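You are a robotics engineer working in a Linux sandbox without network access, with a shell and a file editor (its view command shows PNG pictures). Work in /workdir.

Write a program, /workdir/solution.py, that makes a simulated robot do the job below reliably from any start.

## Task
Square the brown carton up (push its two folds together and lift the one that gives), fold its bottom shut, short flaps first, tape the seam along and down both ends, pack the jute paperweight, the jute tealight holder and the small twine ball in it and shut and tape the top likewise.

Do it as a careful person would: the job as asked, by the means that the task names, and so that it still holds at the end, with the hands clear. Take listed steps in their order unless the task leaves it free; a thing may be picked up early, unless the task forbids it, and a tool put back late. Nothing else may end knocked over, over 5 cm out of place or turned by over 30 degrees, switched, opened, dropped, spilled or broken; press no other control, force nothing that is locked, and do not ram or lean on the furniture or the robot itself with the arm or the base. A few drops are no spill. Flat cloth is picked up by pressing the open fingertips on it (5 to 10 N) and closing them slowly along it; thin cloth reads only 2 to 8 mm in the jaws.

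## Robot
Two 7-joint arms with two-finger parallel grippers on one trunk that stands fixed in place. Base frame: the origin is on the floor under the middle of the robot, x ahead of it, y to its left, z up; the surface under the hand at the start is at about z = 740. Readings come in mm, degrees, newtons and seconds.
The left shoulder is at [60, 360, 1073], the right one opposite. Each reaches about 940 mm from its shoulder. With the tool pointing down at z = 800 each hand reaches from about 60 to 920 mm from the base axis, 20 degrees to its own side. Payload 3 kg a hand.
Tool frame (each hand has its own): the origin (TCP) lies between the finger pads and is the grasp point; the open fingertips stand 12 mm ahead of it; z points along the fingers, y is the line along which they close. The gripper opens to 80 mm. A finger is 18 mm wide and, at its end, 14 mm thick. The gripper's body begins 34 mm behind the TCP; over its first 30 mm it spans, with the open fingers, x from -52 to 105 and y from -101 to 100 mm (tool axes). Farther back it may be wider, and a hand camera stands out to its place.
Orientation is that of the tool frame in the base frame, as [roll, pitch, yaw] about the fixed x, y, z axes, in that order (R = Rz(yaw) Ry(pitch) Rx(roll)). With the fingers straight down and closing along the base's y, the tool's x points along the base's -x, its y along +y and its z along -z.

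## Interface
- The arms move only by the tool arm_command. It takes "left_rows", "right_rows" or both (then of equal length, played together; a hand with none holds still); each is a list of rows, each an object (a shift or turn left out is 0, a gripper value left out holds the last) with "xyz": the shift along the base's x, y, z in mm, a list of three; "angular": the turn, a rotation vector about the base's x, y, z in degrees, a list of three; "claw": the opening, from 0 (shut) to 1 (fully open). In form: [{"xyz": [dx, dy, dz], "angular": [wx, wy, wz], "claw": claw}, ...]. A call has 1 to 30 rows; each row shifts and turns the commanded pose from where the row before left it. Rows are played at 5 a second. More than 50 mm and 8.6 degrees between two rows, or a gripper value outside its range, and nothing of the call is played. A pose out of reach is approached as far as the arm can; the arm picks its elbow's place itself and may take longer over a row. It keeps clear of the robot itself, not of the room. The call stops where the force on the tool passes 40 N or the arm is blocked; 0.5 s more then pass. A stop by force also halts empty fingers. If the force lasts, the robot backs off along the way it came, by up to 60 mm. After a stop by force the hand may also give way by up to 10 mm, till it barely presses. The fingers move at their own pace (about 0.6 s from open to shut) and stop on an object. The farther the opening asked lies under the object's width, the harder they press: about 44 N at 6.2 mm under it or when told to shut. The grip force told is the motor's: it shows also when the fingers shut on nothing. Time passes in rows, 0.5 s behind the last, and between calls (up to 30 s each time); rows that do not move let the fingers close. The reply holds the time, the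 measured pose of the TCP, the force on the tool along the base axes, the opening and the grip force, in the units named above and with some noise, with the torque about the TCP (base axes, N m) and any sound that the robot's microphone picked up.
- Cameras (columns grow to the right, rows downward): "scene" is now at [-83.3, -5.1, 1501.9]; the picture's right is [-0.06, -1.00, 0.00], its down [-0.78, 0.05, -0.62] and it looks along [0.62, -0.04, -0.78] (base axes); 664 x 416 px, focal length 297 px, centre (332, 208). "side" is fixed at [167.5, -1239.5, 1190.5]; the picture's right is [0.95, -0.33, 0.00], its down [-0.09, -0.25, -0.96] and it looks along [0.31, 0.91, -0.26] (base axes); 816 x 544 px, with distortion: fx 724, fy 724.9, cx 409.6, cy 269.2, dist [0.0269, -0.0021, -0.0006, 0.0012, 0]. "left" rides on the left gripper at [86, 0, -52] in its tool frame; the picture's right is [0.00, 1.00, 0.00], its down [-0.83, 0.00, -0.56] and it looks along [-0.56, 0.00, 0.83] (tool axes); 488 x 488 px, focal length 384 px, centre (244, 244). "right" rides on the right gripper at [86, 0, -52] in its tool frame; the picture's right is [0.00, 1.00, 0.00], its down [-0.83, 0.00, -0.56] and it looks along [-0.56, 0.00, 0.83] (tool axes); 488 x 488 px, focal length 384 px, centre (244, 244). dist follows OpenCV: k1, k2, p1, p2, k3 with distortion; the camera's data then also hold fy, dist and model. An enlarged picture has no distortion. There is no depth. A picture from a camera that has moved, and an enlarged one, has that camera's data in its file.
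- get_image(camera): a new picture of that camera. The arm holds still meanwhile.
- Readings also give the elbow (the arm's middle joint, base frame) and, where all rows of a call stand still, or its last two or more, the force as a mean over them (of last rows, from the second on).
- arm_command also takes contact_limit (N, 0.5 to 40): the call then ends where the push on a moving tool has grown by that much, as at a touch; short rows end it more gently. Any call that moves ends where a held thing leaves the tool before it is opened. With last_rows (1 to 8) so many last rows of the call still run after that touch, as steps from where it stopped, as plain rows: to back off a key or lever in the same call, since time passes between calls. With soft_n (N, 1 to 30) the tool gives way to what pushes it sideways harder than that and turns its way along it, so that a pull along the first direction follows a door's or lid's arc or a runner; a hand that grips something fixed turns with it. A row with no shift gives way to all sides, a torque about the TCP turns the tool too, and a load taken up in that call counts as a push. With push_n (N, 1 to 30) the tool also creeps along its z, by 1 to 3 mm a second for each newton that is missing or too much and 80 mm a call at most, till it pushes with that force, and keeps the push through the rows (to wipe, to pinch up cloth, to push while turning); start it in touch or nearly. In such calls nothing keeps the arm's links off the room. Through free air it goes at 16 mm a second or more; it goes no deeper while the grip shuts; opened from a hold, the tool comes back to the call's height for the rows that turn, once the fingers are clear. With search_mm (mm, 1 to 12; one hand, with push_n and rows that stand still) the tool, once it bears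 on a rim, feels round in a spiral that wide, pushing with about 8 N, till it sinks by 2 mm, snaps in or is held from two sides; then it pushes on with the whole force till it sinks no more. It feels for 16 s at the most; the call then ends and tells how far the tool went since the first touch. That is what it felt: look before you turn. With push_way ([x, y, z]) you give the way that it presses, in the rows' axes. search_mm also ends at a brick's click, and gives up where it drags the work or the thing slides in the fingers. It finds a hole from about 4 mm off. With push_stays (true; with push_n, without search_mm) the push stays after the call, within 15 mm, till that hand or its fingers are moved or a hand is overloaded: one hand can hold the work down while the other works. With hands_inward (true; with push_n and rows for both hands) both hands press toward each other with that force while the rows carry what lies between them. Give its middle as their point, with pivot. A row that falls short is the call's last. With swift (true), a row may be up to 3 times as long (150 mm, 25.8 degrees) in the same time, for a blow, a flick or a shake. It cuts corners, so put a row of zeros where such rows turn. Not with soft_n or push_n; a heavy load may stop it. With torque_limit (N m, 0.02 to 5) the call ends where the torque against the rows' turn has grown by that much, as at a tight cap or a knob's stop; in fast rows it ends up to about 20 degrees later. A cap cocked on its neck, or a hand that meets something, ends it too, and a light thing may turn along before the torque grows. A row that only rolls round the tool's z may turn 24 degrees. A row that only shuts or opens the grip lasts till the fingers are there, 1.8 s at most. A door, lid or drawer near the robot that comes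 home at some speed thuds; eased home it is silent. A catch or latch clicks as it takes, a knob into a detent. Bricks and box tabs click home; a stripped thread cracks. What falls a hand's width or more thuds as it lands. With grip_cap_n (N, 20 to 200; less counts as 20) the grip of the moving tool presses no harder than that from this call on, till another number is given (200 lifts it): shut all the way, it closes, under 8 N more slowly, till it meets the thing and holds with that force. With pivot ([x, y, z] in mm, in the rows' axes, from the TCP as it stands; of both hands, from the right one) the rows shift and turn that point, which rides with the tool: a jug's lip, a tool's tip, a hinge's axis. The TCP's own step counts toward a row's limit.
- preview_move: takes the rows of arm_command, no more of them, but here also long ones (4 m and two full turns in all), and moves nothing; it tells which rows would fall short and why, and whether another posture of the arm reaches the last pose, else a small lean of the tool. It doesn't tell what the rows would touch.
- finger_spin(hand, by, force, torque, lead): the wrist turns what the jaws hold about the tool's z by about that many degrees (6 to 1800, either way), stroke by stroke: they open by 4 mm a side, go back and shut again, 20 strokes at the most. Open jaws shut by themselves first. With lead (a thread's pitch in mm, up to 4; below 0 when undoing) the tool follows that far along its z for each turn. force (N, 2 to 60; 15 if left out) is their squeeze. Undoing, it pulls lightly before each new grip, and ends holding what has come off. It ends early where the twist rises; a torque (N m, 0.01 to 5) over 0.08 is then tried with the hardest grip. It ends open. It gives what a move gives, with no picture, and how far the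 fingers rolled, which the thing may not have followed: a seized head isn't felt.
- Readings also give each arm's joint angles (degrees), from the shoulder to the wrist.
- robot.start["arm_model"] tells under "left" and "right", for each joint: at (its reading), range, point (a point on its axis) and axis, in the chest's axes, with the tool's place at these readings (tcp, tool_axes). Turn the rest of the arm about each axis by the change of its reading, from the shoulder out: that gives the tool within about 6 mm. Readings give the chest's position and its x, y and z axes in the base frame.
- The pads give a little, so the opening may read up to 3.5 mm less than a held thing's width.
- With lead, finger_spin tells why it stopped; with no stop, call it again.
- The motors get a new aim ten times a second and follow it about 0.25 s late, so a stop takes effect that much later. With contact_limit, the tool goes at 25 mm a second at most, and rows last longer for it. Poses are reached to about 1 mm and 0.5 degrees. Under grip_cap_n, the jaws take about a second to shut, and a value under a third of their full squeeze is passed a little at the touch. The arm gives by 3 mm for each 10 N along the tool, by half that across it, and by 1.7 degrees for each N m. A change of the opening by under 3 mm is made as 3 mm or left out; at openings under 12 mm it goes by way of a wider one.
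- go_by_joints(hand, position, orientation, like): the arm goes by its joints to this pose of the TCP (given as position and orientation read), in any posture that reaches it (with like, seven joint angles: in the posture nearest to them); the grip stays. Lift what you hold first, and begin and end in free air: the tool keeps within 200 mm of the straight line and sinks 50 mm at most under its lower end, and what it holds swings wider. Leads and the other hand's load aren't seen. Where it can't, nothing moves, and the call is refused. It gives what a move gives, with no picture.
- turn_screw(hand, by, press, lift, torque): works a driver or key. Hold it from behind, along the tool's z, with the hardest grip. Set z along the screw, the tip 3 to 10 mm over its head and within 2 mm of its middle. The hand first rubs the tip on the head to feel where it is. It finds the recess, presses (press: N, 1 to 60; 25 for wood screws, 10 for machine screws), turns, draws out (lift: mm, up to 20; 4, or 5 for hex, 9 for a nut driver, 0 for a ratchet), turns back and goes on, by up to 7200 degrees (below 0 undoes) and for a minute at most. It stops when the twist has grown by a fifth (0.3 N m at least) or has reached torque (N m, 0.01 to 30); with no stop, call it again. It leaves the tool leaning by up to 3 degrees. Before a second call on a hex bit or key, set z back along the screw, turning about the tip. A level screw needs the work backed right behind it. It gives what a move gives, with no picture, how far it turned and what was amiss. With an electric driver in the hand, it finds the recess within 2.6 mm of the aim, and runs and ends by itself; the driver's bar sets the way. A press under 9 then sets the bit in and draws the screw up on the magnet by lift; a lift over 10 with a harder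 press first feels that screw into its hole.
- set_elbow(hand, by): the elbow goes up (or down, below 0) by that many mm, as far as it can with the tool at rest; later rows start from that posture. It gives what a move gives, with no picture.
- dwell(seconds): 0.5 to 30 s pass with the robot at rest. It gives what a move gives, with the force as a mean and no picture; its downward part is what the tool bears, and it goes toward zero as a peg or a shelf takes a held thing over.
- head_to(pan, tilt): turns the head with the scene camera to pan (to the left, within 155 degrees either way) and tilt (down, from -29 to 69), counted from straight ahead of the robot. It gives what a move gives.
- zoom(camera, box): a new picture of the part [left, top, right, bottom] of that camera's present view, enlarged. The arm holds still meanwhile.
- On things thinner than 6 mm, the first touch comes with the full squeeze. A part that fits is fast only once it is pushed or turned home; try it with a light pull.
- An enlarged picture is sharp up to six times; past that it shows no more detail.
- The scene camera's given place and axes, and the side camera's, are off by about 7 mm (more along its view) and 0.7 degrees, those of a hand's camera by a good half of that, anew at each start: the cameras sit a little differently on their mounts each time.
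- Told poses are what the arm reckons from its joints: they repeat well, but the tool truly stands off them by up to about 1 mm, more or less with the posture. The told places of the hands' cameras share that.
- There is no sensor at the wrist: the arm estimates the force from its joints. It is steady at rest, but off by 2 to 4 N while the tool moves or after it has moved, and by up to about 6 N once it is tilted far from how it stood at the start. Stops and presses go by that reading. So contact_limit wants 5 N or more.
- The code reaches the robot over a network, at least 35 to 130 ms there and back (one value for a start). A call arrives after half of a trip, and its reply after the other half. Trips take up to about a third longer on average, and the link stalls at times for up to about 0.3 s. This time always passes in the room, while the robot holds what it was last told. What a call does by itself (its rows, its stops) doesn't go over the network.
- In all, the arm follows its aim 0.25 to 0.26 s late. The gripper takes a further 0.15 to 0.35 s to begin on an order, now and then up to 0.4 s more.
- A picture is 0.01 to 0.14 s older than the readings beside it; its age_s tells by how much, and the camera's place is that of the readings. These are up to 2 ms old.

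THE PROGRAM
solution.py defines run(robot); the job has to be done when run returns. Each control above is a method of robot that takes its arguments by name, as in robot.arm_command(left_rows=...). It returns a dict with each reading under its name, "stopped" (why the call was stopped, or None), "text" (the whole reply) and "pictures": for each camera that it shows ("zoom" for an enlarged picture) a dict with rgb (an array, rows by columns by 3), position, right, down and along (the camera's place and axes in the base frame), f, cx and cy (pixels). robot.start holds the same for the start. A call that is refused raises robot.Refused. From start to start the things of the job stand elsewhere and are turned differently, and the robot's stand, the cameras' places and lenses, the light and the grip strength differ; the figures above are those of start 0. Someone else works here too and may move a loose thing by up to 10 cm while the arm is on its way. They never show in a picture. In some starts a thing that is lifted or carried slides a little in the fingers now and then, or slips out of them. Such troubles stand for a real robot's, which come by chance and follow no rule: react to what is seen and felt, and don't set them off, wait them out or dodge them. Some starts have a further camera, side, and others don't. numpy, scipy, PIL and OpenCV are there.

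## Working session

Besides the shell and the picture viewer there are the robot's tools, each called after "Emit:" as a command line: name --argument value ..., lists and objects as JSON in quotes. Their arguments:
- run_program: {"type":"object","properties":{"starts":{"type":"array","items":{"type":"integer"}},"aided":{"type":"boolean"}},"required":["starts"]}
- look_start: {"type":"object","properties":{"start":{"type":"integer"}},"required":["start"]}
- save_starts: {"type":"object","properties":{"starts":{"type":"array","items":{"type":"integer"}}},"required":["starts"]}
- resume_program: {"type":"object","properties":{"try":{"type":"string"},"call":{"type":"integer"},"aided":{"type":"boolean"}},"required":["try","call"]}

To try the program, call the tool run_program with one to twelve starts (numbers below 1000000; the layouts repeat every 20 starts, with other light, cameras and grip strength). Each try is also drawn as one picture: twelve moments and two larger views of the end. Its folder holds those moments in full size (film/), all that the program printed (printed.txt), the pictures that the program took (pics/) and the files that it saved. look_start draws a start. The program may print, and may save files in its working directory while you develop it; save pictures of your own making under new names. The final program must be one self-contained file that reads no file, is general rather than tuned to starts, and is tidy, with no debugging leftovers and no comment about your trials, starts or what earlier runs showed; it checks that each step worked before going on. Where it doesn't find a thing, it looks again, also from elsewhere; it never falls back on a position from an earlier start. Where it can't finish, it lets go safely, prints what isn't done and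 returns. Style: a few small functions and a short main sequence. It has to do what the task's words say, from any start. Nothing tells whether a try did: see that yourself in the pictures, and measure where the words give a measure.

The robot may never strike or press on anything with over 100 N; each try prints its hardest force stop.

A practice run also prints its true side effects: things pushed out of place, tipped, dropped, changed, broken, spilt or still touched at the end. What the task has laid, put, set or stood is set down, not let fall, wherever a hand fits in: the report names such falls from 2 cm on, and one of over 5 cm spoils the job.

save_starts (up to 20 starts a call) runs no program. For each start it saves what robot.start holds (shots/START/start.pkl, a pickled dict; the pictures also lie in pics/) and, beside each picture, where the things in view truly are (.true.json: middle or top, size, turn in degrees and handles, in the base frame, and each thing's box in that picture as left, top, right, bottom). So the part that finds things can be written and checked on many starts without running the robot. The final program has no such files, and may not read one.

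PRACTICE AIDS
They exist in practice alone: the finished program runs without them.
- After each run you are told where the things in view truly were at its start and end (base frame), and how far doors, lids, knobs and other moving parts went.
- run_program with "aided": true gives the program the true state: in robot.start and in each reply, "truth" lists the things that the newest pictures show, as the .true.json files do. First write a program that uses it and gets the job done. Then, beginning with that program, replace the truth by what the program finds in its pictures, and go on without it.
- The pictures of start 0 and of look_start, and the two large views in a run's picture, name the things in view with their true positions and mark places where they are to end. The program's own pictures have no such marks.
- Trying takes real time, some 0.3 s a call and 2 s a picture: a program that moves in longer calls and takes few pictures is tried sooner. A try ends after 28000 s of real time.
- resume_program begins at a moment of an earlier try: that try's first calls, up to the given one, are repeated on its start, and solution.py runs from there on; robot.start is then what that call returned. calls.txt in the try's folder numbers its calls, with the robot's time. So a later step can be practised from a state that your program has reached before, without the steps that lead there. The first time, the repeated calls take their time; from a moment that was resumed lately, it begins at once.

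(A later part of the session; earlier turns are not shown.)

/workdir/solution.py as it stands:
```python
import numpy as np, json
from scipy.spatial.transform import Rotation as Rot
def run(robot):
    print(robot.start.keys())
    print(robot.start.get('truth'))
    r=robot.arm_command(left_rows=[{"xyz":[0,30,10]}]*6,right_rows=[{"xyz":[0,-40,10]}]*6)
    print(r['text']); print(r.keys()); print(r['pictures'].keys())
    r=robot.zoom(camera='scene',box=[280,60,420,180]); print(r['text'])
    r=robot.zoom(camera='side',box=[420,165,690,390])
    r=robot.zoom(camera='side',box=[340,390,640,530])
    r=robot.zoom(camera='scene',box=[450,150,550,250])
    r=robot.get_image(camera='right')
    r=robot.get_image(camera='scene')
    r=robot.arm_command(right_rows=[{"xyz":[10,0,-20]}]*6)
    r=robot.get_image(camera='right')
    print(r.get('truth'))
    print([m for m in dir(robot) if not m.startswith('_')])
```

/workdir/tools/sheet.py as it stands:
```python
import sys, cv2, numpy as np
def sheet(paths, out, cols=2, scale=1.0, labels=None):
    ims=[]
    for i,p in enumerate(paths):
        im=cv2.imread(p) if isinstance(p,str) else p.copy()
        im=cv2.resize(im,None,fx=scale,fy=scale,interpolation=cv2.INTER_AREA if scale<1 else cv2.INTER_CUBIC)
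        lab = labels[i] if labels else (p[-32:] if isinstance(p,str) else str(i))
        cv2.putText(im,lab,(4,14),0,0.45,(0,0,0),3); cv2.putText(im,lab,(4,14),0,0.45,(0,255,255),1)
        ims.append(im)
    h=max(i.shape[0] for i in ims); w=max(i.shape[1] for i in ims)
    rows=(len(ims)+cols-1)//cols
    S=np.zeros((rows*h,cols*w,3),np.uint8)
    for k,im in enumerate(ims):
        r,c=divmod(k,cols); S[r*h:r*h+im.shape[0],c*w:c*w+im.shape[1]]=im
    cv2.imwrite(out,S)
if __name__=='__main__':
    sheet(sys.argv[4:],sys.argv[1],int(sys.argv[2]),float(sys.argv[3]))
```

```bash
cd /workdir; mkdir -p dev; cat > dev/lib.py <<'E'
import numpy as np, json, cv2
from scipy.spatial.transform import Rotation as Rot, Slerp
np.set_printoptions(precision=1, suppress=True, linewidth=200)
A=lambda *a: np.array(a,float)
X,Y,Z=np.eye(3)
def unit(v):
    v=np.asarray(v,float); return v/np.linalg.norm(v)
def rot(axis,deg): return Rot.from_rotvec(unit(axis)*np.radians(deg)).as_matrix()
def frame(z,x):
    z=unit(z); x=np.asarray(x,float); x=unit(x-z*(x@z)); return np.column_stack([x,np.cross(z,x),z])
DOWN=frame(-Z,-X)
class Bot:
    def __init__(s,robot):
        s.r=robot; s.last=robot.start; s.truth={}; s.n=0
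        s.cmd={h:s.pose(h) for h in ('left','right')}
        s.note(robot.start)
    def note(s,r):
        s.last=r
        for t in r.get('truth') or []: s.truth[t['name']]=t
        return r
    def call(s,name,**k):
        s.n+=1
        return s.note(getattr(s.r,name)(**k))
    def pose(s,h):
        return np.array(s.last[h+'_position'],float), Rot.from_euler('xyz',s.last[h+'_orientation'],degrees=True).as_matrix()
    def force(s,h): return np.array(s.last[h+'_force'])
    def play(s,paths,claw={},**k):
        """paths: hand -> list of (p,R[,claw]) absolute, one a row"""
        n=max(len(v) for v in paths.values())
        for i0 in range(0,n,30):
            args={}
            for h,path in paths.items():
                p0,R0=s.pose(h); rows=[]
                for i in range(i0,min(n,i0+30)):
                    w=path[min(i,len(path)-1)]; p,R=w[0],w[1]
                    row={'xyz':[float(v) for v in p-p0],'angular':[float(v) for v in Rot.from_matrix(R@R0.T).as_rotvec(degrees=True)]}
                    if len(w)>2 and w[2] is not None: row['claw']=float(w[2])
                    elif h in claw: row['claw']=float(claw[h])
                    rows.append(row); p0,R0=p,R
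                args[h+'_rows']=rows
            r=s.call('arm_command',**args,**k)
            if r['stopped']:
                print('   STOP',s.n,r['stopped']); return r
        return r
    def move(s,left=None,right=None,v=40,w=7,claw={},**k):
        """each: (p,R) or list of (p,R); R None keeps"""
        goals={h:(g if isinstance(g,list) else [g]) for h,g in (('left',left),('right',right)) if g is not None}
        cur={h:s.pose(h) for h in goals}; paths={h:[] for h in goals}
        for j in range(max(len(g) for g in goals.values())):
            seg={}; n=1
            for h,g in goals.items():
                p,R=g[min(j,len(g)-1)]; p=cur[h][0] if p is None else np.asarray(p,float); R=cur[h][1] if R is None else R
                rv=Rot.from_matrix(R@cur[h][1].T).as_rotvec()
                seg[h]=(p,R,rv); n=max(n,int(np.ceil(np.linalg.norm(p-cur[h][0])/v-1e-6)),int(np.ceil(np.degrees(np.linalg.norm(rv))/w-1e-6)))
            for h,(p,R,rv) in seg.items():
                p0,R0=cur[h]
                paths[h]+=[(p0+(p-p0)*i/n,Rot.from_rotvec(rv*i/n).as_matrix()@R0) for i in range(1,n+1)]
                cur[h]=(p,R)
        r=s.play(paths,claw,**k)
        if not r['stopped']:
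            for h in goals:
                e=np.linalg.norm(s.pose(h)[0]-cur[h][0]); a=np.degrees(Rot.from_matrix(s.pose(h)[1]@cur[h][1].T).magnitude())
                if e>6 or a>3: print('   SHORT',s.n,h,round(e,1),round(a,1),s.last[h+'_joint angles'])
        return r
    def go(s,h,p,R=None,**k): return s.move(**{h:(p,R)},**k)
    def rel(s,h,d,**k): return s.move(**{h:(s.pose(h)[0]+np.asarray(d,float),None)},**k)
    def grip(s,h,c,n=1,**k): return s.call('arm_command',**{h+'_rows':[{'claw':float(c)}]*n},**k)
    def joints(s,h,p,R,like=None):
        k={} if like is None else {'like':[float(v) for v in like]}
        return s.call('go_by_joints',hand=h,position=[float(v) for v in p],orientation=[float(v) for v in Rot.from_matrix(R).as_euler('xyz',degrees=True)],**k)
    def pic(s,c): return s.call('get_image',camera=c)['pictures'][c]
    def zoom(s,c,box): return s.call('zoom',camera=c,box=[int(v) for v in box])['pictures']['zoom']
    def show(s,tag='',hands=('left','right')):
        print(f'[{s.n}] {tag} t={s.last["t"]}',' | '.join(f'{h[0]} p{s.pose(h)[0]} F{s.force(h)} w{s.last[h+"_gripper_width"]}' for h in hands))
    def angles(s):
        T={t['name']:t for t in s.last.get('truth') or []}
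        o=' '.join(''.join(w[0] for w in n.split()[2:]).replace('f','F',1 if n.split()[2]=='front' else 0)+f'={t["now"]:.0f}' for n,t in sorted(T.items()) if 'now' in t and n.startswith('brown'))
        c=T.get('brown carton'); g=T.get('red tape gun')
        print('     ',o,'|',c and (c['centre'],c['yaw'],c['tilt']),'|',g and (g['centre'],g['yaw'],g['tilt']))
def project(cam,P):
    d=np.asarray(P,float)-cam['position']; z=d@cam['along']
    return np.stack([cam['cx']+cam['f']*(d@cam['right'])/z,cam['cy']+cam['f']*(d@cam['down'])/z],-1)
def cam_pose(eye,target,up):
    """tool pose that puts the hand camera at eye, looking at target"""
    al=unit(np.asarray(target,float)-eye); up=np.asarray(up,float); dn=-unit(up-al*(up@al)); ri=np.cross(dn,al)
    C=np.column_stack([A(0,1,0),A(-.8274,0,-.5616),A(-.5616,0,.8274)])
    R=np.column_stack([ri,dn,al])@C.T
    R=Rot.from_matrix(R).as_matrix()
    return np.asarray(eye,float)-R@A(86,0,-52),R
E
cat > dev/mk.sh <<'E'
#!/bin/bash
cd /workdir; cat dev/lib.py "$@" > solution.py; python3 -m py_compile solution.py
E
chmod +x dev/mk.sh
cat > dev/e1.py <<'E'
def run(robot):
    b=Bot(robot)
    tip=A(610,-600,770)
    b.move(right=(A(600,-560,1000),DOWN))
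    for eye,tg in [(A(600,-590,960),tip),(A(480,-570,1100),A(480,-570,770)),(A(560,-480,880),tip),(A(590,-700,880),tip)]:
        p,R=cam_pose(eye,tg,-X)
        b.go('right',p,R); b.show('',['right'])
        c=b.pic('right')
        if eye[2]<1000:
            u,v=project(c,tip); b.zoom('right',[u-100,v-100,u+100,v+100])
    b.angles()
    b.go('right',A(600,-560,1000),DOWN)
    p,R=cam_pose(A(700,-540,880),tip,-X)
    b.go('right',p,R); b.show('',['right'])
    c=b.pic('right');u,v=project(c,tip); b.zoom('right',[u-100,v-100,u+100,v+100])
    b.zoom('side',[530,400,640,500])
E
dev/mk.sh dev/e1.py
```

```text
(no output)
```

Emit:
run_program --starts '[0]' --aided true

```text
start 0: the program crashed; ended at 5 s after 4 calls; force stops 0; side effects: none; picture: runs/003_start0/film.png
truly, at the start (base frame, mm): brown carton middle [547.0, -151.0, 742.0], turned -83.0 degrees; jute paperweight middle [496.0, 182.0, 765.0], turned 20.0 degrees; brown carton inside top [503.0, -156.0, 828.0], turned -83.0 degrees; jute tealight holder middle [530.0, 88.0, 769.0], turned 20.0 degrees; small twine ball middle [462.0, 276.0, 770.0], turned 20.0 degrees; brown carton back bottom flap middle [474.0, -330.0, 752.0], turned to 0.0 degrees (shut 90.0, open 0.0); brown carton back wall middle [568.0, -319.0, 752.0], turned to 178.0 degrees (shut 90.0, open 0.0); brown carton right bottom flap middle [482.0, -365.0, 745.0], turned to -0.0 degrees (shut 90.0, open 0.0); brown carton right wall middle [572.0, -354.0, 745.0], turned to 2.0 degrees (shut 90.0, open 0.0); project board middle [496.0, 182.0, 744.0], turned 20.0 degrees; brown carton front bottom flap middle [454.0, -162.0, 742.0], turned to 0.0 degrees (shut 90.0, open 0.0); brown carton back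 top flap middle [661.0, -308.0, 752.0], turned to 0.0 degrees (shut 90.0, open 0.0); brown carton left bottom flap middle [454.0, -126.0, 749.0], turned to 0.0 degrees (shut 90.0, open 0.0); brown carton left wall middle [543.0, -116.0, 749.0], turned to 2.0 degrees (shut 90.0, open 0.0); brown carton right top flap middle [661.0, -343.0, 745.0], turned to -0.0 degrees (shut 90.0, open 0.0); brown carton front top flap middle [640.0, -139.0, 742.0], turned to 0.0 degrees (shut 90.0, open 0.0)
truly, at the end (base frame, mm): brown carton middle [547.0, -151.0, 742.0], turned -83.0 degrees; jute paperweight middle [496.0, 182.0, 765.0], turned 20.0 degrees; brown carton inside top [503.0, -156.0, 828.0], turned -83.0 degrees; jute tealight holder middle [530.0, 88.0, 769.0], turned 20.0 degrees; small twine ball middle [462.0, 276.0, 770.0], turned 20.0 degrees; red tape gun middle [483.0, -567.0, 769.0], turned 0.0 degrees; brown carton right wall middle [572.0, -354.0, 745.0], turned to 2.0 degrees (shut 90.0, open 0.0); brown carton right top flap middle [661.0, -343.0, 745.0], turned to -0.0 degrees (shut 90.0, open 0.0); brown carton right bottom flap middle [482.0, -365.0, 745.0], turned to -0.0 degrees (shut 90.0, open 0.0); brown carton back wall middle [568.0, -319.0, 752.0], turned to 178.0 degrees (shut 90.0, open 0.0); brown carton back top flap middle [661.0, -308.0, 752.0], turned to 0.0 degrees (shut 90.0, open 0.0); project board middle [496.0, 182.0, 744.0], turned 20.0 degrees; brown carton back bottom flap middle [474.0, -330.0, 752.0], turned to 0.0 degrees (shut 90.0, open 0.0)
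truly, parts that move: brown carton back bottom flap turns from 90 (shut) to 0 (open) degrees: 0 at the start, 0 to 0 on the way, 0 at the end; brown carton back wall turns from 90 (shut) to 0 (open) degrees: 178 at the start, 178 to 178 on the way, 178 at the end; brown carton right bottom flap turns from 90 (shut) to 0 (open) degrees: -0 at the start, -0 to -0 on the way, -0 at the end; brown carton right wall turns from 90 (shut) to 0 (open) degrees: 2 at the start, 2 to 2 on the way, 2 at the end; brown carton front bottom flap turns from 90 (shut) to 0 (open) degrees: 0 at the start, 0 to 0 on the way, 0 at the end; brown carton back top flap turns from 90 (shut) to 0 (open) degrees: 0 at the start, 0 to 0 on the way, 0 at the end; brown carton left bottom flap turns from 90 (shut) to 0 (open) degrees: 0 at the start, 0 to 0 on the way, 0 at the end; brown carton left wall turns from 90 (shut) to 0 (open) degrees: 2 at the start, 2 to 2 on the way, 2 at the end
[2]  t=4.5 r p[ 647.4 -595.4  872.5] F[-0.3  1.4 -1.4] w80.0
Traceback (most recent call last):
  File "solution.py", line 96, in run
    b.go('right',p,R); b.show('',['right'])
    ~~~~^^^^^^^^^^^^^
  File "solution.py", line 65, in go
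    def go(s,h,p,R=None,**k): return s.move(**{h:(p,R)},**k)
                                     ~~~~~~^^^^^^^^^^^^^^^^^
  File "solution.py", line 48, in move
    cur={h:s.pose(h) for h in goals}; paths={h:[] for h in goals}
           ~~~~~~^^^
  File "solution.py", line 25, in pose
    return np.array(s.last[h+'_position'],float), Rot.from_euler('xyz',s.last[h+'_orientation'],degrees=True).as_matrix()
                    ~~~~~~^^^^^^^^^^^^^^^
KeyError: 'right_position'
```

```bash
cd /workdir; python3 - <<'E'
s=open('dev/lib.py').read()
s=s.replace("        s.last=r\n        for t","        s.last={**s.last,**r}\n        for t")
open('dev/lib.py','w').write(s)
E
dev/mk.sh dev/e1.py
```

```text
(no output)
```

Emit:
run_program --starts '[0]'

```text
start 0: the program ran to its end; ended at 20 s after 17 calls; force stops 0; side effects: none; picture: runs/004_start0/film.png
truly, at the start (base frame, mm): brown carton middle [547.0, -151.0, 742.0], turned -83.0 degrees; jute paperweight middle [496.0, 182.0, 765.0], turned 20.0 degrees; brown carton inside top [503.0, -156.0, 828.0], turned -83.0 degrees; jute tealight holder middle [530.0, 88.0, 769.0], turned 20.0 degrees; small twine ball middle [462.0, 276.0, 770.0], turned 20.0 degrees; brown carton back bottom flap middle [474.0, -330.0, 752.0], turned to 0.0 degrees (shut 90.0, open 0.0); brown carton back wall middle [568.0, -319.0, 752.0], turned to 178.0 degrees (shut 90.0, open 0.0); brown carton right bottom flap middle [482.0, -365.0, 745.0], turned to -0.0 degrees (shut 90.0, open 0.0); brown carton right wall middle [572.0, -354.0, 745.0], turned to 2.0 degrees (shut 90.0, open 0.0); project board middle [496.0, 182.0, 744.0], turned 20.0 degrees; brown carton front bottom flap middle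 [454.0, -162.0, 742.0], turned to 0.0 degrees (shut 90.0, open 0.0); brown carton back top flap middle [661.0, -308.0, 752.0], turned to 0.0 degrees (shut 90.0, open 0.0); brown carton left bottom flap middle [454.0, -126.0, 749.0], turned to 0.0 degrees (shut 90.0, open 0.0); brown carton left wall middle [543.0, -116.0, 749.0], turned to 2.0 degrees (shut 90.0, open 0.0); brown carton right top flap middle [661.0, -343.0, 745.0], turned to -0.0 degrees (shut 90.0, open 0.0); brown carton front top flap middle [640.0, -139.0, 742.0], turned to 0.0 degrees (shut 90.0, open 0.0)
truly, at the end (base frame, mm): brown carton middle [547.0, -151.0, 742.0], turned -83.0 degrees; jute paperweight middle [496.0, 182.0, 765.0], turned 20.0 degrees; brown carton inside top [503.0, -156.0, 828.0], turned -83.0 degrees; jute tealight holder middle [530.0, 88.0, 769.0], turned 20.0 degrees; small twine ball middle [462.0, 276.0, 770.0], turned 20.0 degrees; red tape gun middle [483.0, -567.0, 769.0], turned 0.0 degrees; brown carton right top flap middle [661.0, -343.0, 745.0], turned to -0.0 degrees (shut 90.0, open 0.0); brown carton right wall middle [572.0, -354.0, 745.0], turned to 2.0 degrees (shut 90.0, open 0.0); brown carton back top flap middle [661.0, -308.0, 752.0], turned to 0.0 degrees (shut 90.0, open 0.0); brown carton back wall middle [568.0, -319.0, 752.0], turned to 178.0 degrees (shut 90.0, open 0.0); brown carton right bottom flap middle [482.0, -365.0, 745.0], turned to -0.0 degrees (shut 90.0, open 0.0); project board middle [496.0, 182.0, 744.0], turned 20.0 degrees; brown carton back bottom flap middle [474.0, -330.0, 752.0], turned to 0.0 degrees (shut 90.0, open 0.0); carton leaflet middle [802.0, -151.0, 873.0], turned -77.0 degrees
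truly, parts that move: brown carton back bottom flap turns from 90 (shut) to 0 (open) degrees: 0 at the start, 0 to 0 on the way, 0 at the end; brown carton back wall turns from 90 (shut) to 0 (open) degrees: 178 at the start, 178 to 178 on the way, 178 at the end; brown carton right bottom flap turns from 90 (shut) to 0 (open) degrees: -0 at the start, -0 to -0 on the way, -0 at the end; brown carton right wall turns from 90 (shut) to 0 (open) degrees: 2 at the start, 2 to 2 on the way, 2 at the end; brown carton front bottom flap turns from 90 (shut) to 0 (open) degrees: 0 at the start, 0 to 0 on the way, 0 at the end; brown carton back top flap turns from 90 (shut) to 0 (open) degrees: 0 at the start, 0 to 0 on the way, 0 at the end; brown carton left bottom flap turns from 90 (shut) to 0 (open) degrees: 0 at the start, 0 to 0 on the way, 0 at the end; brown carton left wall turns from 90 (shut) to 0 (open) degrees: 2 at the start, 2 to 2 on the way, 2 at the end
[2]  t=4.5 r p[ 647.4 -595.4  872.5] F[-0.3  1.4 -1.4] w80.0
[5]  t=7.0 r p[ 522.  -570.4 1007.4] F[-0.2  0.6 -1. ] w80.0
[7]  t=9.9 r p[ 625.8 -536.   828.6] F[0.  1.4 0. ] w80.0
[10]  t=14.0 r p[ 643.  -638.6  817. ] F[ 0.5  0.6 -0.5] w80.0
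       | None | None
   SHORT 14 right 61.6 20.7 [-6.1, 76.5, -19.1, 32.0, -7.2, 118.9, -6.2]
[14]  t=19.4 r p[ 657.3 -579.5  849.8] F[1.2 0.  0.2] w80.0
```

```bash
cd /workdir; ls runs/004_start0/pics/*.png | tr '\n' ' '; python3 tools/sheet.py view/a.png 3 1.0 $(ls runs/004_start0/pics/0{04,06,09,12,15,16}*.png)
```

```text
runs/004_start0/pics/000_left.png runs/004_start0/pics/000_right.png runs/004_start0/pics/000_scene.png runs/004_start0/pics/000_side.png runs/004_start0/pics/003_right.png runs/004_start0/pics/004_zoom.png runs/004_start0/pics/007_right.png runs/004_start0/pics/009_right.png runs/004_start0/pics/010_zoom.png runs/004_start0/pics/013_right.png runs/004_start0/pics/014_zoom.png runs/004_start0/pics/018_right.png runs/004_start0/pics/019_zoom.png runs/004_start0/pics/020_zoom.png ls: cannot access 'runs/004_start0/pics/006*.png': No such file or directory
ls: cannot access 'runs/004_start0/pics/012*.png': No such file or directory
ls: cannot access 'runs/004_start0/pics/015*.png': No such file or directory
ls: cannot access 'runs/004_start0/pics/016*.png': No such file or directory
```

View /workdir/view/a.png

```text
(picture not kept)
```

```bash
cd /workdir; d=runs/004_start0/pics; python3 tools/sheet.py view/a.png 3 1.0 $d/007_right.png $d/010_zoom.png $d/014_zoom.png $d/018_right.png $d/019_zoom.png $d/003_right.png
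```

```text
(no output)
```

View /workdir/view/a.png

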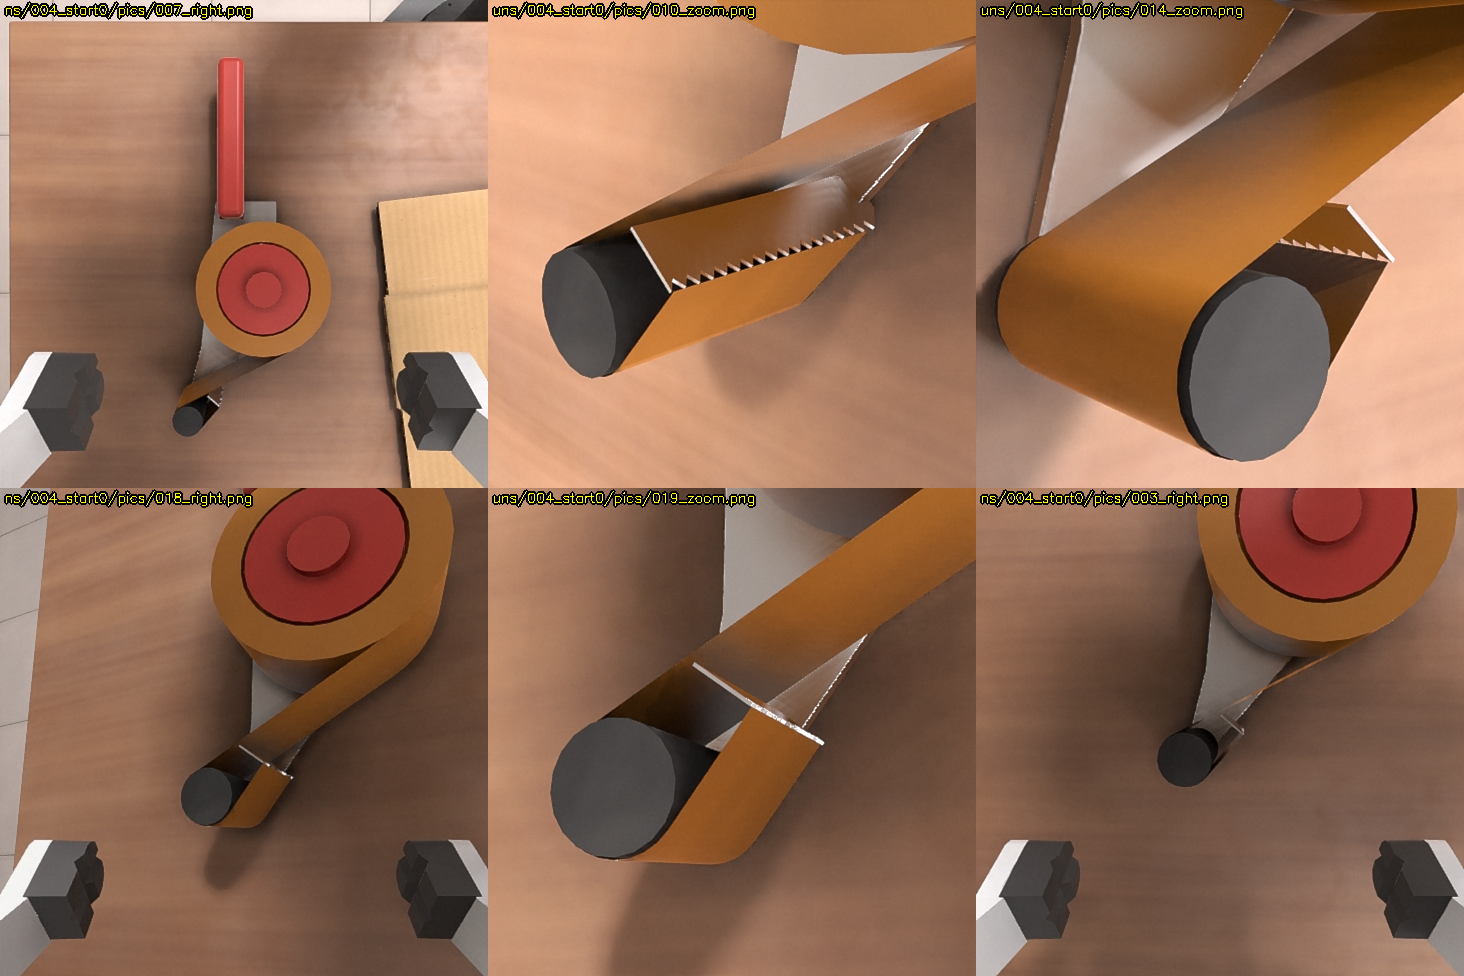

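```bash
cd /workdir; cat > tools/geo.py <<'E'
import json, numpy as np, cv2
np.set_printoptions(precision=1, suppress=True, linewidth=200)
def cam(path):
    c=json.load(open(path.replace('.png','')+'.json'))
    c={k:(np.array(v) if isinstance(v,list) else v) for k,v in c.items()}
    c['rgb']=cv2.imread(path.replace('.png','')+'.png')[:,:,::-1].copy(); return c
def ray(c,u,v):
    d=c['along']+c['right']*(u-c['cx'])/c['f']+c['down']*(v-c['cy'])/c['f']; return d/np.linalg.norm(d)
def onz(c,u,v,z):
    d=ray(c,u,v); return c['position']+d*(z-c['position'][2])/d[2]
def tri(*obs):
    A=np.zeros((3,3));b=np.zeros(3)
    for c,u,v in obs:
        d=ray(c,u,v);M=np.eye(3)-np.outer(d,d);A+=M;b+=M@c['position']
    return np.linalg.solve(A,b)
E
python3 - <<'E'
import sys; sys.path.insert(0,'tools')
from geo import *
d='runs/004_start0/pics/'
c7=cam(d+'007_right');c4=cam(d+'004_zoom');c10=cam(d+'010_zoom');c14=cam(d+'014_zoom');c19=cam(d+'019_zoom')
print('roller top',tri((c4,154,318),(c10,579-488,311),(c14,1256-976,368),(c19,613-488,787-488)))
print('blade tip top',tri((c4,298,255),(c10,671-488,292),(c14,1393-976,261),(c19,752-488,703-488)))
print('blade base top',tri((c4,245,209),(c10,633-488,229),(c14,1349-976,207),(c19,694-488,664-488)))
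for n,u,v,z in [('roller',188,421,796),('roller l',172,421,796),('roll',263.5,289.5,793),('roll l',196,289,793),('roll r',331,289,793),('hub l',217,289,794),('hub r',310,289,794),('h end',231,58,784),('h front',231,217,784),('h l',218,140,782),('h r',244,140,782),('plate1',216,202,743),('plate2',276,202,743),('table edge',100,22,740),('table edge',400,23,740),('table side',10,100,740)]:
    print(n,onz(c7,u,v,z))
print(onz(c4,88,318,796),onz(c4,221,318,796))
cs=cam('runs/002_start0/pics/004_zoom')
for n,u,v in [('h end top',42,355),('h end bottom',50,442),('h front top',352,303),('h front bot',355,385)]:
    dd=ray(cs,u,v); print(n,cs['position']+dd*(-594-cs['position'][1])/dd[1])
E
```

```text
roller top [ 621.3 -614.9  794.6]
blade tip top [ 610.1 -588.7  794.5]
blade base top [ 601.8 -598.3  794.5]
roller [ 619.9 -614.1  796. ]
roller l [ 620.  -626.8  796. ]
roll [ 516.  -554.7  793. ]
roll l [ 515.8 -608.6  793. ]
roll r [ 515.4 -500.9  793. ]
hub l [ 515.6 -591.8  794. ]
hub r [ 515.3 -517.8  794. ]
h end [ 327.3 -581.8  784. ]
h front [ 457.7 -581.2  784. ]
h l [ 394.  -592.3  782. ]
h r [ 393.9 -570.8  782. ]
plate1 [ 441.  -596.6  743. ]
plate2 [ 440.8 -541.   743. ]
table edge [ 272.9 -706.   740. ]
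table edge [ 272.8 -425.6  740. ]
table side [ 346.1 -789.9  740. ]
[ 620.9 -626.5  796. ] [ 620.8 -602.8  796. ]
h end top [ 331.4 -594.   788.7]
h end bottom [ 333.8 -594.   750.7]
h front top [ 458.8 -594.   786.8]
h front bot [ 461.  -594.   749.4]
```

```bash
cd /workdir
cat > dev/e2.py <<'E'
def run(robot):
    b=Bot(robot)
    c=b.truth['brown carton']; O=np.array(c['centre']); O[2]=740
    U=rot(Z,c['yaw'])@X; V=np.cross(Z,U)
    P=lambda u,v,z: O+U*u+V*v+Z*z
    side=robot.start['pictures']['side']
    # hand outline
    p=A(400,-600,1000); al=unit((p-side['position'])*A(1,1,0))
    for R in (frame(-Z,np.cross(al,Z)),frame(-Z,al)):
        b.go('right',p,R); u,v=project(side,p+Z*80); b.zoom('side',[u-210,v-150,u+210,v+130])
    RL=frame(-Z,U); RR=frame(-Z,-U)
    RL=frame(rot(V,-10)@-Z,U); RR=frame(rot(V,10)@-Z,-U)
    print(RL[:,2],RR[:,2])
    b.move(left=(P(-145,0,200),frame(-Z,-V)),right=(P(315,0,200),frame(-Z,-V)),claw={'left':.7,'right':.7})
    b.move(left=(P(-145,0,150),RL),right=(P(315,0,150),RR)); b.show()
    b.pic('side')
    b.move(left=(P(-140,0,16),RL),right=(P(310,0,16),RR),v=30); b.show(); b.angles()
    b.pic('side')
    b.go('left',P(-131,0,16)); b.go('right',P(301,0,16)); b.show(); b.angles()
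    for th in (2,5,8,12,16,20,25,30,35,40):
        t=np.radians(th)
        b.go('right',P(120+170*np.cos(t)+9,0,10+170*np.sin(t)),v=10); b.show(th); b.angles()
        if th in (12,25,40): b.pic('side')
E
dev/mk.sh dev/e2.py
```

```text
(no output)
```

Emit:
run_program --starts '[0]' --aided true

```text
start 0: the program ran to its end; ended at 26 s after 24 calls; force stops 2, the hardest at 64 N; side effects: none; picture: runs/005_start0/film.png
truly, at the start (base frame, mm): brown carton middle [547.0, -151.0, 742.0], turned -83.0 degrees; jute paperweight middle [496.0, 182.0, 765.0], turned 20.0 degrees; brown carton inside top [503.0, -156.0, 828.0], turned -83.0 degrees; jute tealight holder middle [530.0, 88.0, 769.0], turned 20.0 degrees; small twine ball middle [462.0, 276.0, 770.0], turned 20.0 degrees; brown carton back bottom flap middle [474.0, -330.0, 752.0], turned to 0.0 degrees (shut 90.0, open 0.0); brown carton back wall middle [568.0, -319.0, 752.0], turned to 178.0 degrees (shut 90.0, open 0.0); brown carton right bottom flap middle [482.0, -365.0, 745.0], turned to -0.0 degrees (shut 90.0, open 0.0); brown carton right wall middle [572.0, -354.0, 745.0], turned to 2.0 degrees (shut 90.0, open 0.0); project board middle [496.0, 182.0, 744.0], turned 20.0 degrees; brown carton front bottom flap middle [454.0, -162.0, 742.0], turned to 0.0 degrees (shut 90.0, open 0.0); brown carton back top flap middle [661.0, -308.0, 752.0], turned to 0.0 degrees (shut 90.0, open 0.0); brown carton left bottom flap middle [454.0, -126.0, 749.0], turned to 0.0 degrees (shut 90.0, open 0.0); brown carton left wall middle [543.0, -116.0, 749.0], turned to 2.0 degrees (shut 90.0, open 0.0); brown carton right top flap middle [661.0, -343.0, 745.0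], turned to -0.0 degrees (shut 90.0, open 0.0); brown carton front top flap middle [640.0, -139.0, 742.0], turned to 0.0 degrees (shut 90.0, open 0.0)
truly, at the end (base frame, mm): brown carton middle [550.0, -150.0, 742.0], turned -83.0 degrees; jute paperweight middle [496.0, 182.0, 765.0], turned 20.0 degrees; brown carton inside top [506.0, -156.0, 828.0], turned -83.0 degrees; jute tealight holder middle [530.0, 88.0, 769.0], turned 20.0 degrees; small twine ball middle [462.0, 276.0, 770.0], turned 20.0 degrees; brown carton left wall middle [546.0, -115.0, 749.0], turned to 2.0 degrees (shut 90.0, open 0.0); brown carton right wall middle [577.0, -354.0, 745.0], turned to 2.0 degrees (shut 90.0, open 0.0); brown carton left bottom flap middle [456.0, -127.0, 749.0], turned to 0.0 degrees (shut 90.0, open 0.0); brown carton left top flap middle [635.0, -104.0, 749.0], turned to 0.0 degrees (shut 90.0, open 0.0); brown carton back wall middle [572.0, -319.0, 752.0], turned to 178.0 degrees (shut 90.0, open 0.0); brown carton right bottom flap middle [488.0, -365.0, 745.0], turned to 0.0 degrees (shut 90.0, open 0.0); brown carton right top flap middle [666.0, -342.0, 745.0], turned to -0.0 degrees (shut 90.0, open 0.0); brown carton front bottom flap middle [457.0, -162.0, 742.0], turned to 0.1 degrees (shut 90.0, open 0.0); brown carton front top flap middle [643.0, -138.0, 742.0], turned to 0.0 degrees (shut 90.0, open 0.0); brown carton back bottom flap middle [479.0, -331.0, 752.0], turned to 0.0 degrees (shut 90.0, open 0.0); brown carton back top flap middle [665.0, -306.0, 752.0], turned to 0.0 degrees (shut 90.0, open 0.0)
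truly, parts that move: brown carton back bottom flap turns from 90 (shut) to 0 (open) degrees: 0 at the start, 0 to 0 on the way, 0 at the end; brown carton back wall turns from 90 (shut) to 0 (open) degrees: 178 at the start, 178 to 178 on the way, 178 at the end; brown carton right bottom flap turns from 90 (shut) to 0 (open) degrees: -0 at the start, -0 to -0 on the way, 0 at the end; brown carton right wall turns from 90 (shut) to 0 (open) degrees: 2 at the start, 2 to 2 on the way, 2 at the end; brown carton front bottom flap turns from 90 (shut) to 0 (open) degrees: 0 at the start, 0 to 0.1 on the way, 0.1 at the end; brown carton back top flap turns from 90 (shut) to 0 (open) degrees: 0 at the start, 0 to 0 on the way, 0 at the end; brown carton left bottom flap turns from 90 (shut) to 0 (open) degrees: 0 at the start, 0 to 0 on the way, 0 at the end; brown carton left wall turns from 90 (shut) to 0 (open) degrees: 2 at the start, 2 to 2 on the way, 2 at the end
97.4, -82.8, -106.5, 120.9, -91.1, 73.0, -193.6]
[12] 2 t=17.3 l p[530.  -18.1 765.5] F[-1.9  4.   6.4] w55.5 | r p[ 583.  -452.4  760.7] F[ -6.4 -10.7  13.8] w55.8
      bbf=0 bw=178 Fbf=0 Ftf=0 lbf=0 ltf=0 lw=2 rbf=0 rtf=-0 rw=2 | ([550.0, -151.0, 745.0], -83.0, 2) | ([483.0, -567.0, 769.0], 0.0, 0)
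[13] 5 t=18.1 l p[530.3 -18.4 763.4] F[0.2 2.9 3.4] w55.8 | r p[ 584.2 -445.2  762.6] F[-2.5 -7.   7.4] w55.8
      bbf=0 btf=0 bw=178 Fbf=0 lbf=0 ltf=0 lw=2 rbf=0 rtf=-0 rw=2 | ([550.0, -150.0, 744.0], -82.0, 1) | ([483.0, -567.0, 769.0], 0.0, 0)
[14] 8 t=19.0 l p[529.4 -18.8 760.7] F[ 1.2 -0.6 -0.7] w56.0 | r p[ 582.9 -443.4  770.1] F[-0.7  0.3 -0.8] w56.0
      bbf=0 btf=0 bw=178 Fbf=0 lbf=0 ltf=0 lw=2 rbf=0 rtf=-0 rw=2 | ([550.0, -150.0, 742.0], -83.0, 0) | ([483.0, -567.0, 769.0], 0.0, 0)
[15] 12 t=20.0 l p[529.6 -18.8 760.9] F[ 1.1 -0.7 -0.7] w56.0 | r p[ 582.9 -444.7  785.6] F[-0.5 -0.1 -1.3] w56.0
      bbf=0 btf=0 bw=178 Fbf=0 lbf=0 ltf=0 lw=2 rbf=0 rtf=-0 rw=2 | ([550.0, -150.0, 742.0], -83.0, 0) | ([483.0, -567.0, 769.0], 0.0, 0)
[17] 16 t=21.0 l p[529.6 -18.8 760.9] F[ 1.2 -0.7 -0.7] w56.0 | r p[ 583.4 -441.6  796.5] F[ 0.9 -0.9 -2. ] w56.0
      bbf=0 btf=0 bw=178 Fbf=0 lbf=0 ltf=0 lw=2 rbf=0 rtf=-0 rw=2 | ([550.0, -150.0, 742.0], -83.0, 0) | ([483.0, -567.0, 769.0], 0.0, 0)
[18] 20 t=22.0 l p[529.6 -18.8 760.9] F[ 1.5 -0.4 -0.6] w56.0 | r p[ 581.9 -436.7  808.2] F[-1.2 -0.4 -1. ] w56.0
      bbf=0 btf=0 bw=178 Fbf=0 lbf=0 ltf=0 lw=2 rbf=0 rtf=-0 rw=2 | ([550.0, -150.0, 742.0], -83.0, 0) | ([483.0, -567.0, 769.0], 0.0, 0)
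[19] 25 t=23.0 l p[529.6 -18.8 760.9] F[ 1.6 -0.4 -0.6] w56.0 | r p[ 581.6 -432.3  821.9] F[-0.6  0.3  0.4] w56.0
      bbf=0 bw=178 Fbf=0 Ftf=0 lbf=0 ltf=0 lw=2 rbf=0 rtf=-0 rw=2 | ([550.0, -150.0, 742.0], -83.0, 0) | ([483.0, -567.0, 769.0], 0.0, 0)
[21] 30 t=24.0 l p[529.7 -18.7 760.9] F[ 1.2 -0.6 -0.3] w56.0 | r p[ 580.8 -425.3  835. ] F[ 0.   0.9 -0.8] w56.0
      bbf=0 btf=0 bw=178 Fbf=0 Ftf=0 lbf=0 ltf=0 lw=2 rbf=0 rtf=-0 rw=2 | ([550.0, -150.0, 742.0], -83.0, 0) | None
[22] 35 t=25.0 l p[529.6 -18.8 760.9] F[ 1.1 -0.8 -0.3] w56.0 | r p[ 578.5 -417.   847.6] F[-0.4 -0.5 -1.7] w56.0
      bbf=0 btf=0 bw=178 Fbf=0 Ftf=0 lbf=0 ltf=0 lw=2 rbf=0 rtf=-0 rw=2 | ([550.0, -150.0, 742.0], -83.0, 0) | None
[23] 40 t=25.9 l p[529.6 -18.8 760.9] F[ 1.5 -0.9  0.7] w56.0 | r p[ 578.7 -407.8  859.3] F[-0.1 -0.7 -1.4] w56.0
      bbf=0 btf=0 bw=178 Fbf=0 Ftf=0 lbf=0 ltf=0 lw=2 rbf=0 rtf=-0 rw=2 | ([550.0, -150.0, 742.0], -83.0, 0) | None
```

```bash
cd /workdir; head -12 runs/005_start0/printed.txt | cut -c1-260; python3 tools/sheet.py view/a.png 2 0.9 $(ls runs/005_start0/pics/*.png | grep -v 000_ | head -4)
```

```text
   SHORT 3 right 2.5 21.6 [58.2, -98.9, -67.9, 141.1, -78.3, 110.8, -208.7]
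[ 0.  -0.2 -1. ] [-0.   0.2 -1. ]
   SHORT 5 left 241.7 6.4 [10.7, -13.2, 8.8, 135.1, 2.4, 58.0, 18.6]
   SHORT 5 right 234.2 138.2 [58.5, -98.7, -67.8, 141.0, -78.2, 110.7, -208.9]
   SHORT 6 left 250.8 90.1 [10.6, -11.0, 10.3, 134.6, 3.1, 56.5, 26.2]
   SHORT 6 right 242.6 48.2 [59.6, -98.3, -68.4, 141.0, -78.5, 110.1, -208.8]
[6]  t=10.2 l p[ 501.3  186.7 1046.7] F[ 0.6  0.2 -1.3] w56.0 | r p[ 408.1 -589.8  997.2] F[-0.8 -1.1  0.8] w56.0
   SHORT 8 left 325.7 83.0 [10.8, -7.8, 11.6, 134.7, 4.1, 53.5, 34.0]
   SHORT 8 right 316.8 47.4 [60.4, -98.2, -69.4, 140.7, -78.8, 109.5, -208.9]
[8]  t=11.2 l p[ 503.7  171.2 1024. ] F[0.4 0.7 0.8] w56.0 | r p[ 414.  -584.9  991.1] F[-0.8 -0.9  0.4] w56.0
      bbf=0 bw=178 Fbf=0 lbf=0 ltf=0 lw=2 rbf=-0 rtf=-0 rw=2 | ([547.0, -151.0, 742.0], -83.0, 0) | ([483.0, -567.0, 769.0], 0.0, 0)
   STOP 10 stopped in row 9 (left hand): the force on the tool passed its limit at 53 N (the readings are from after the stop); the commanded pose is now the measured one
```

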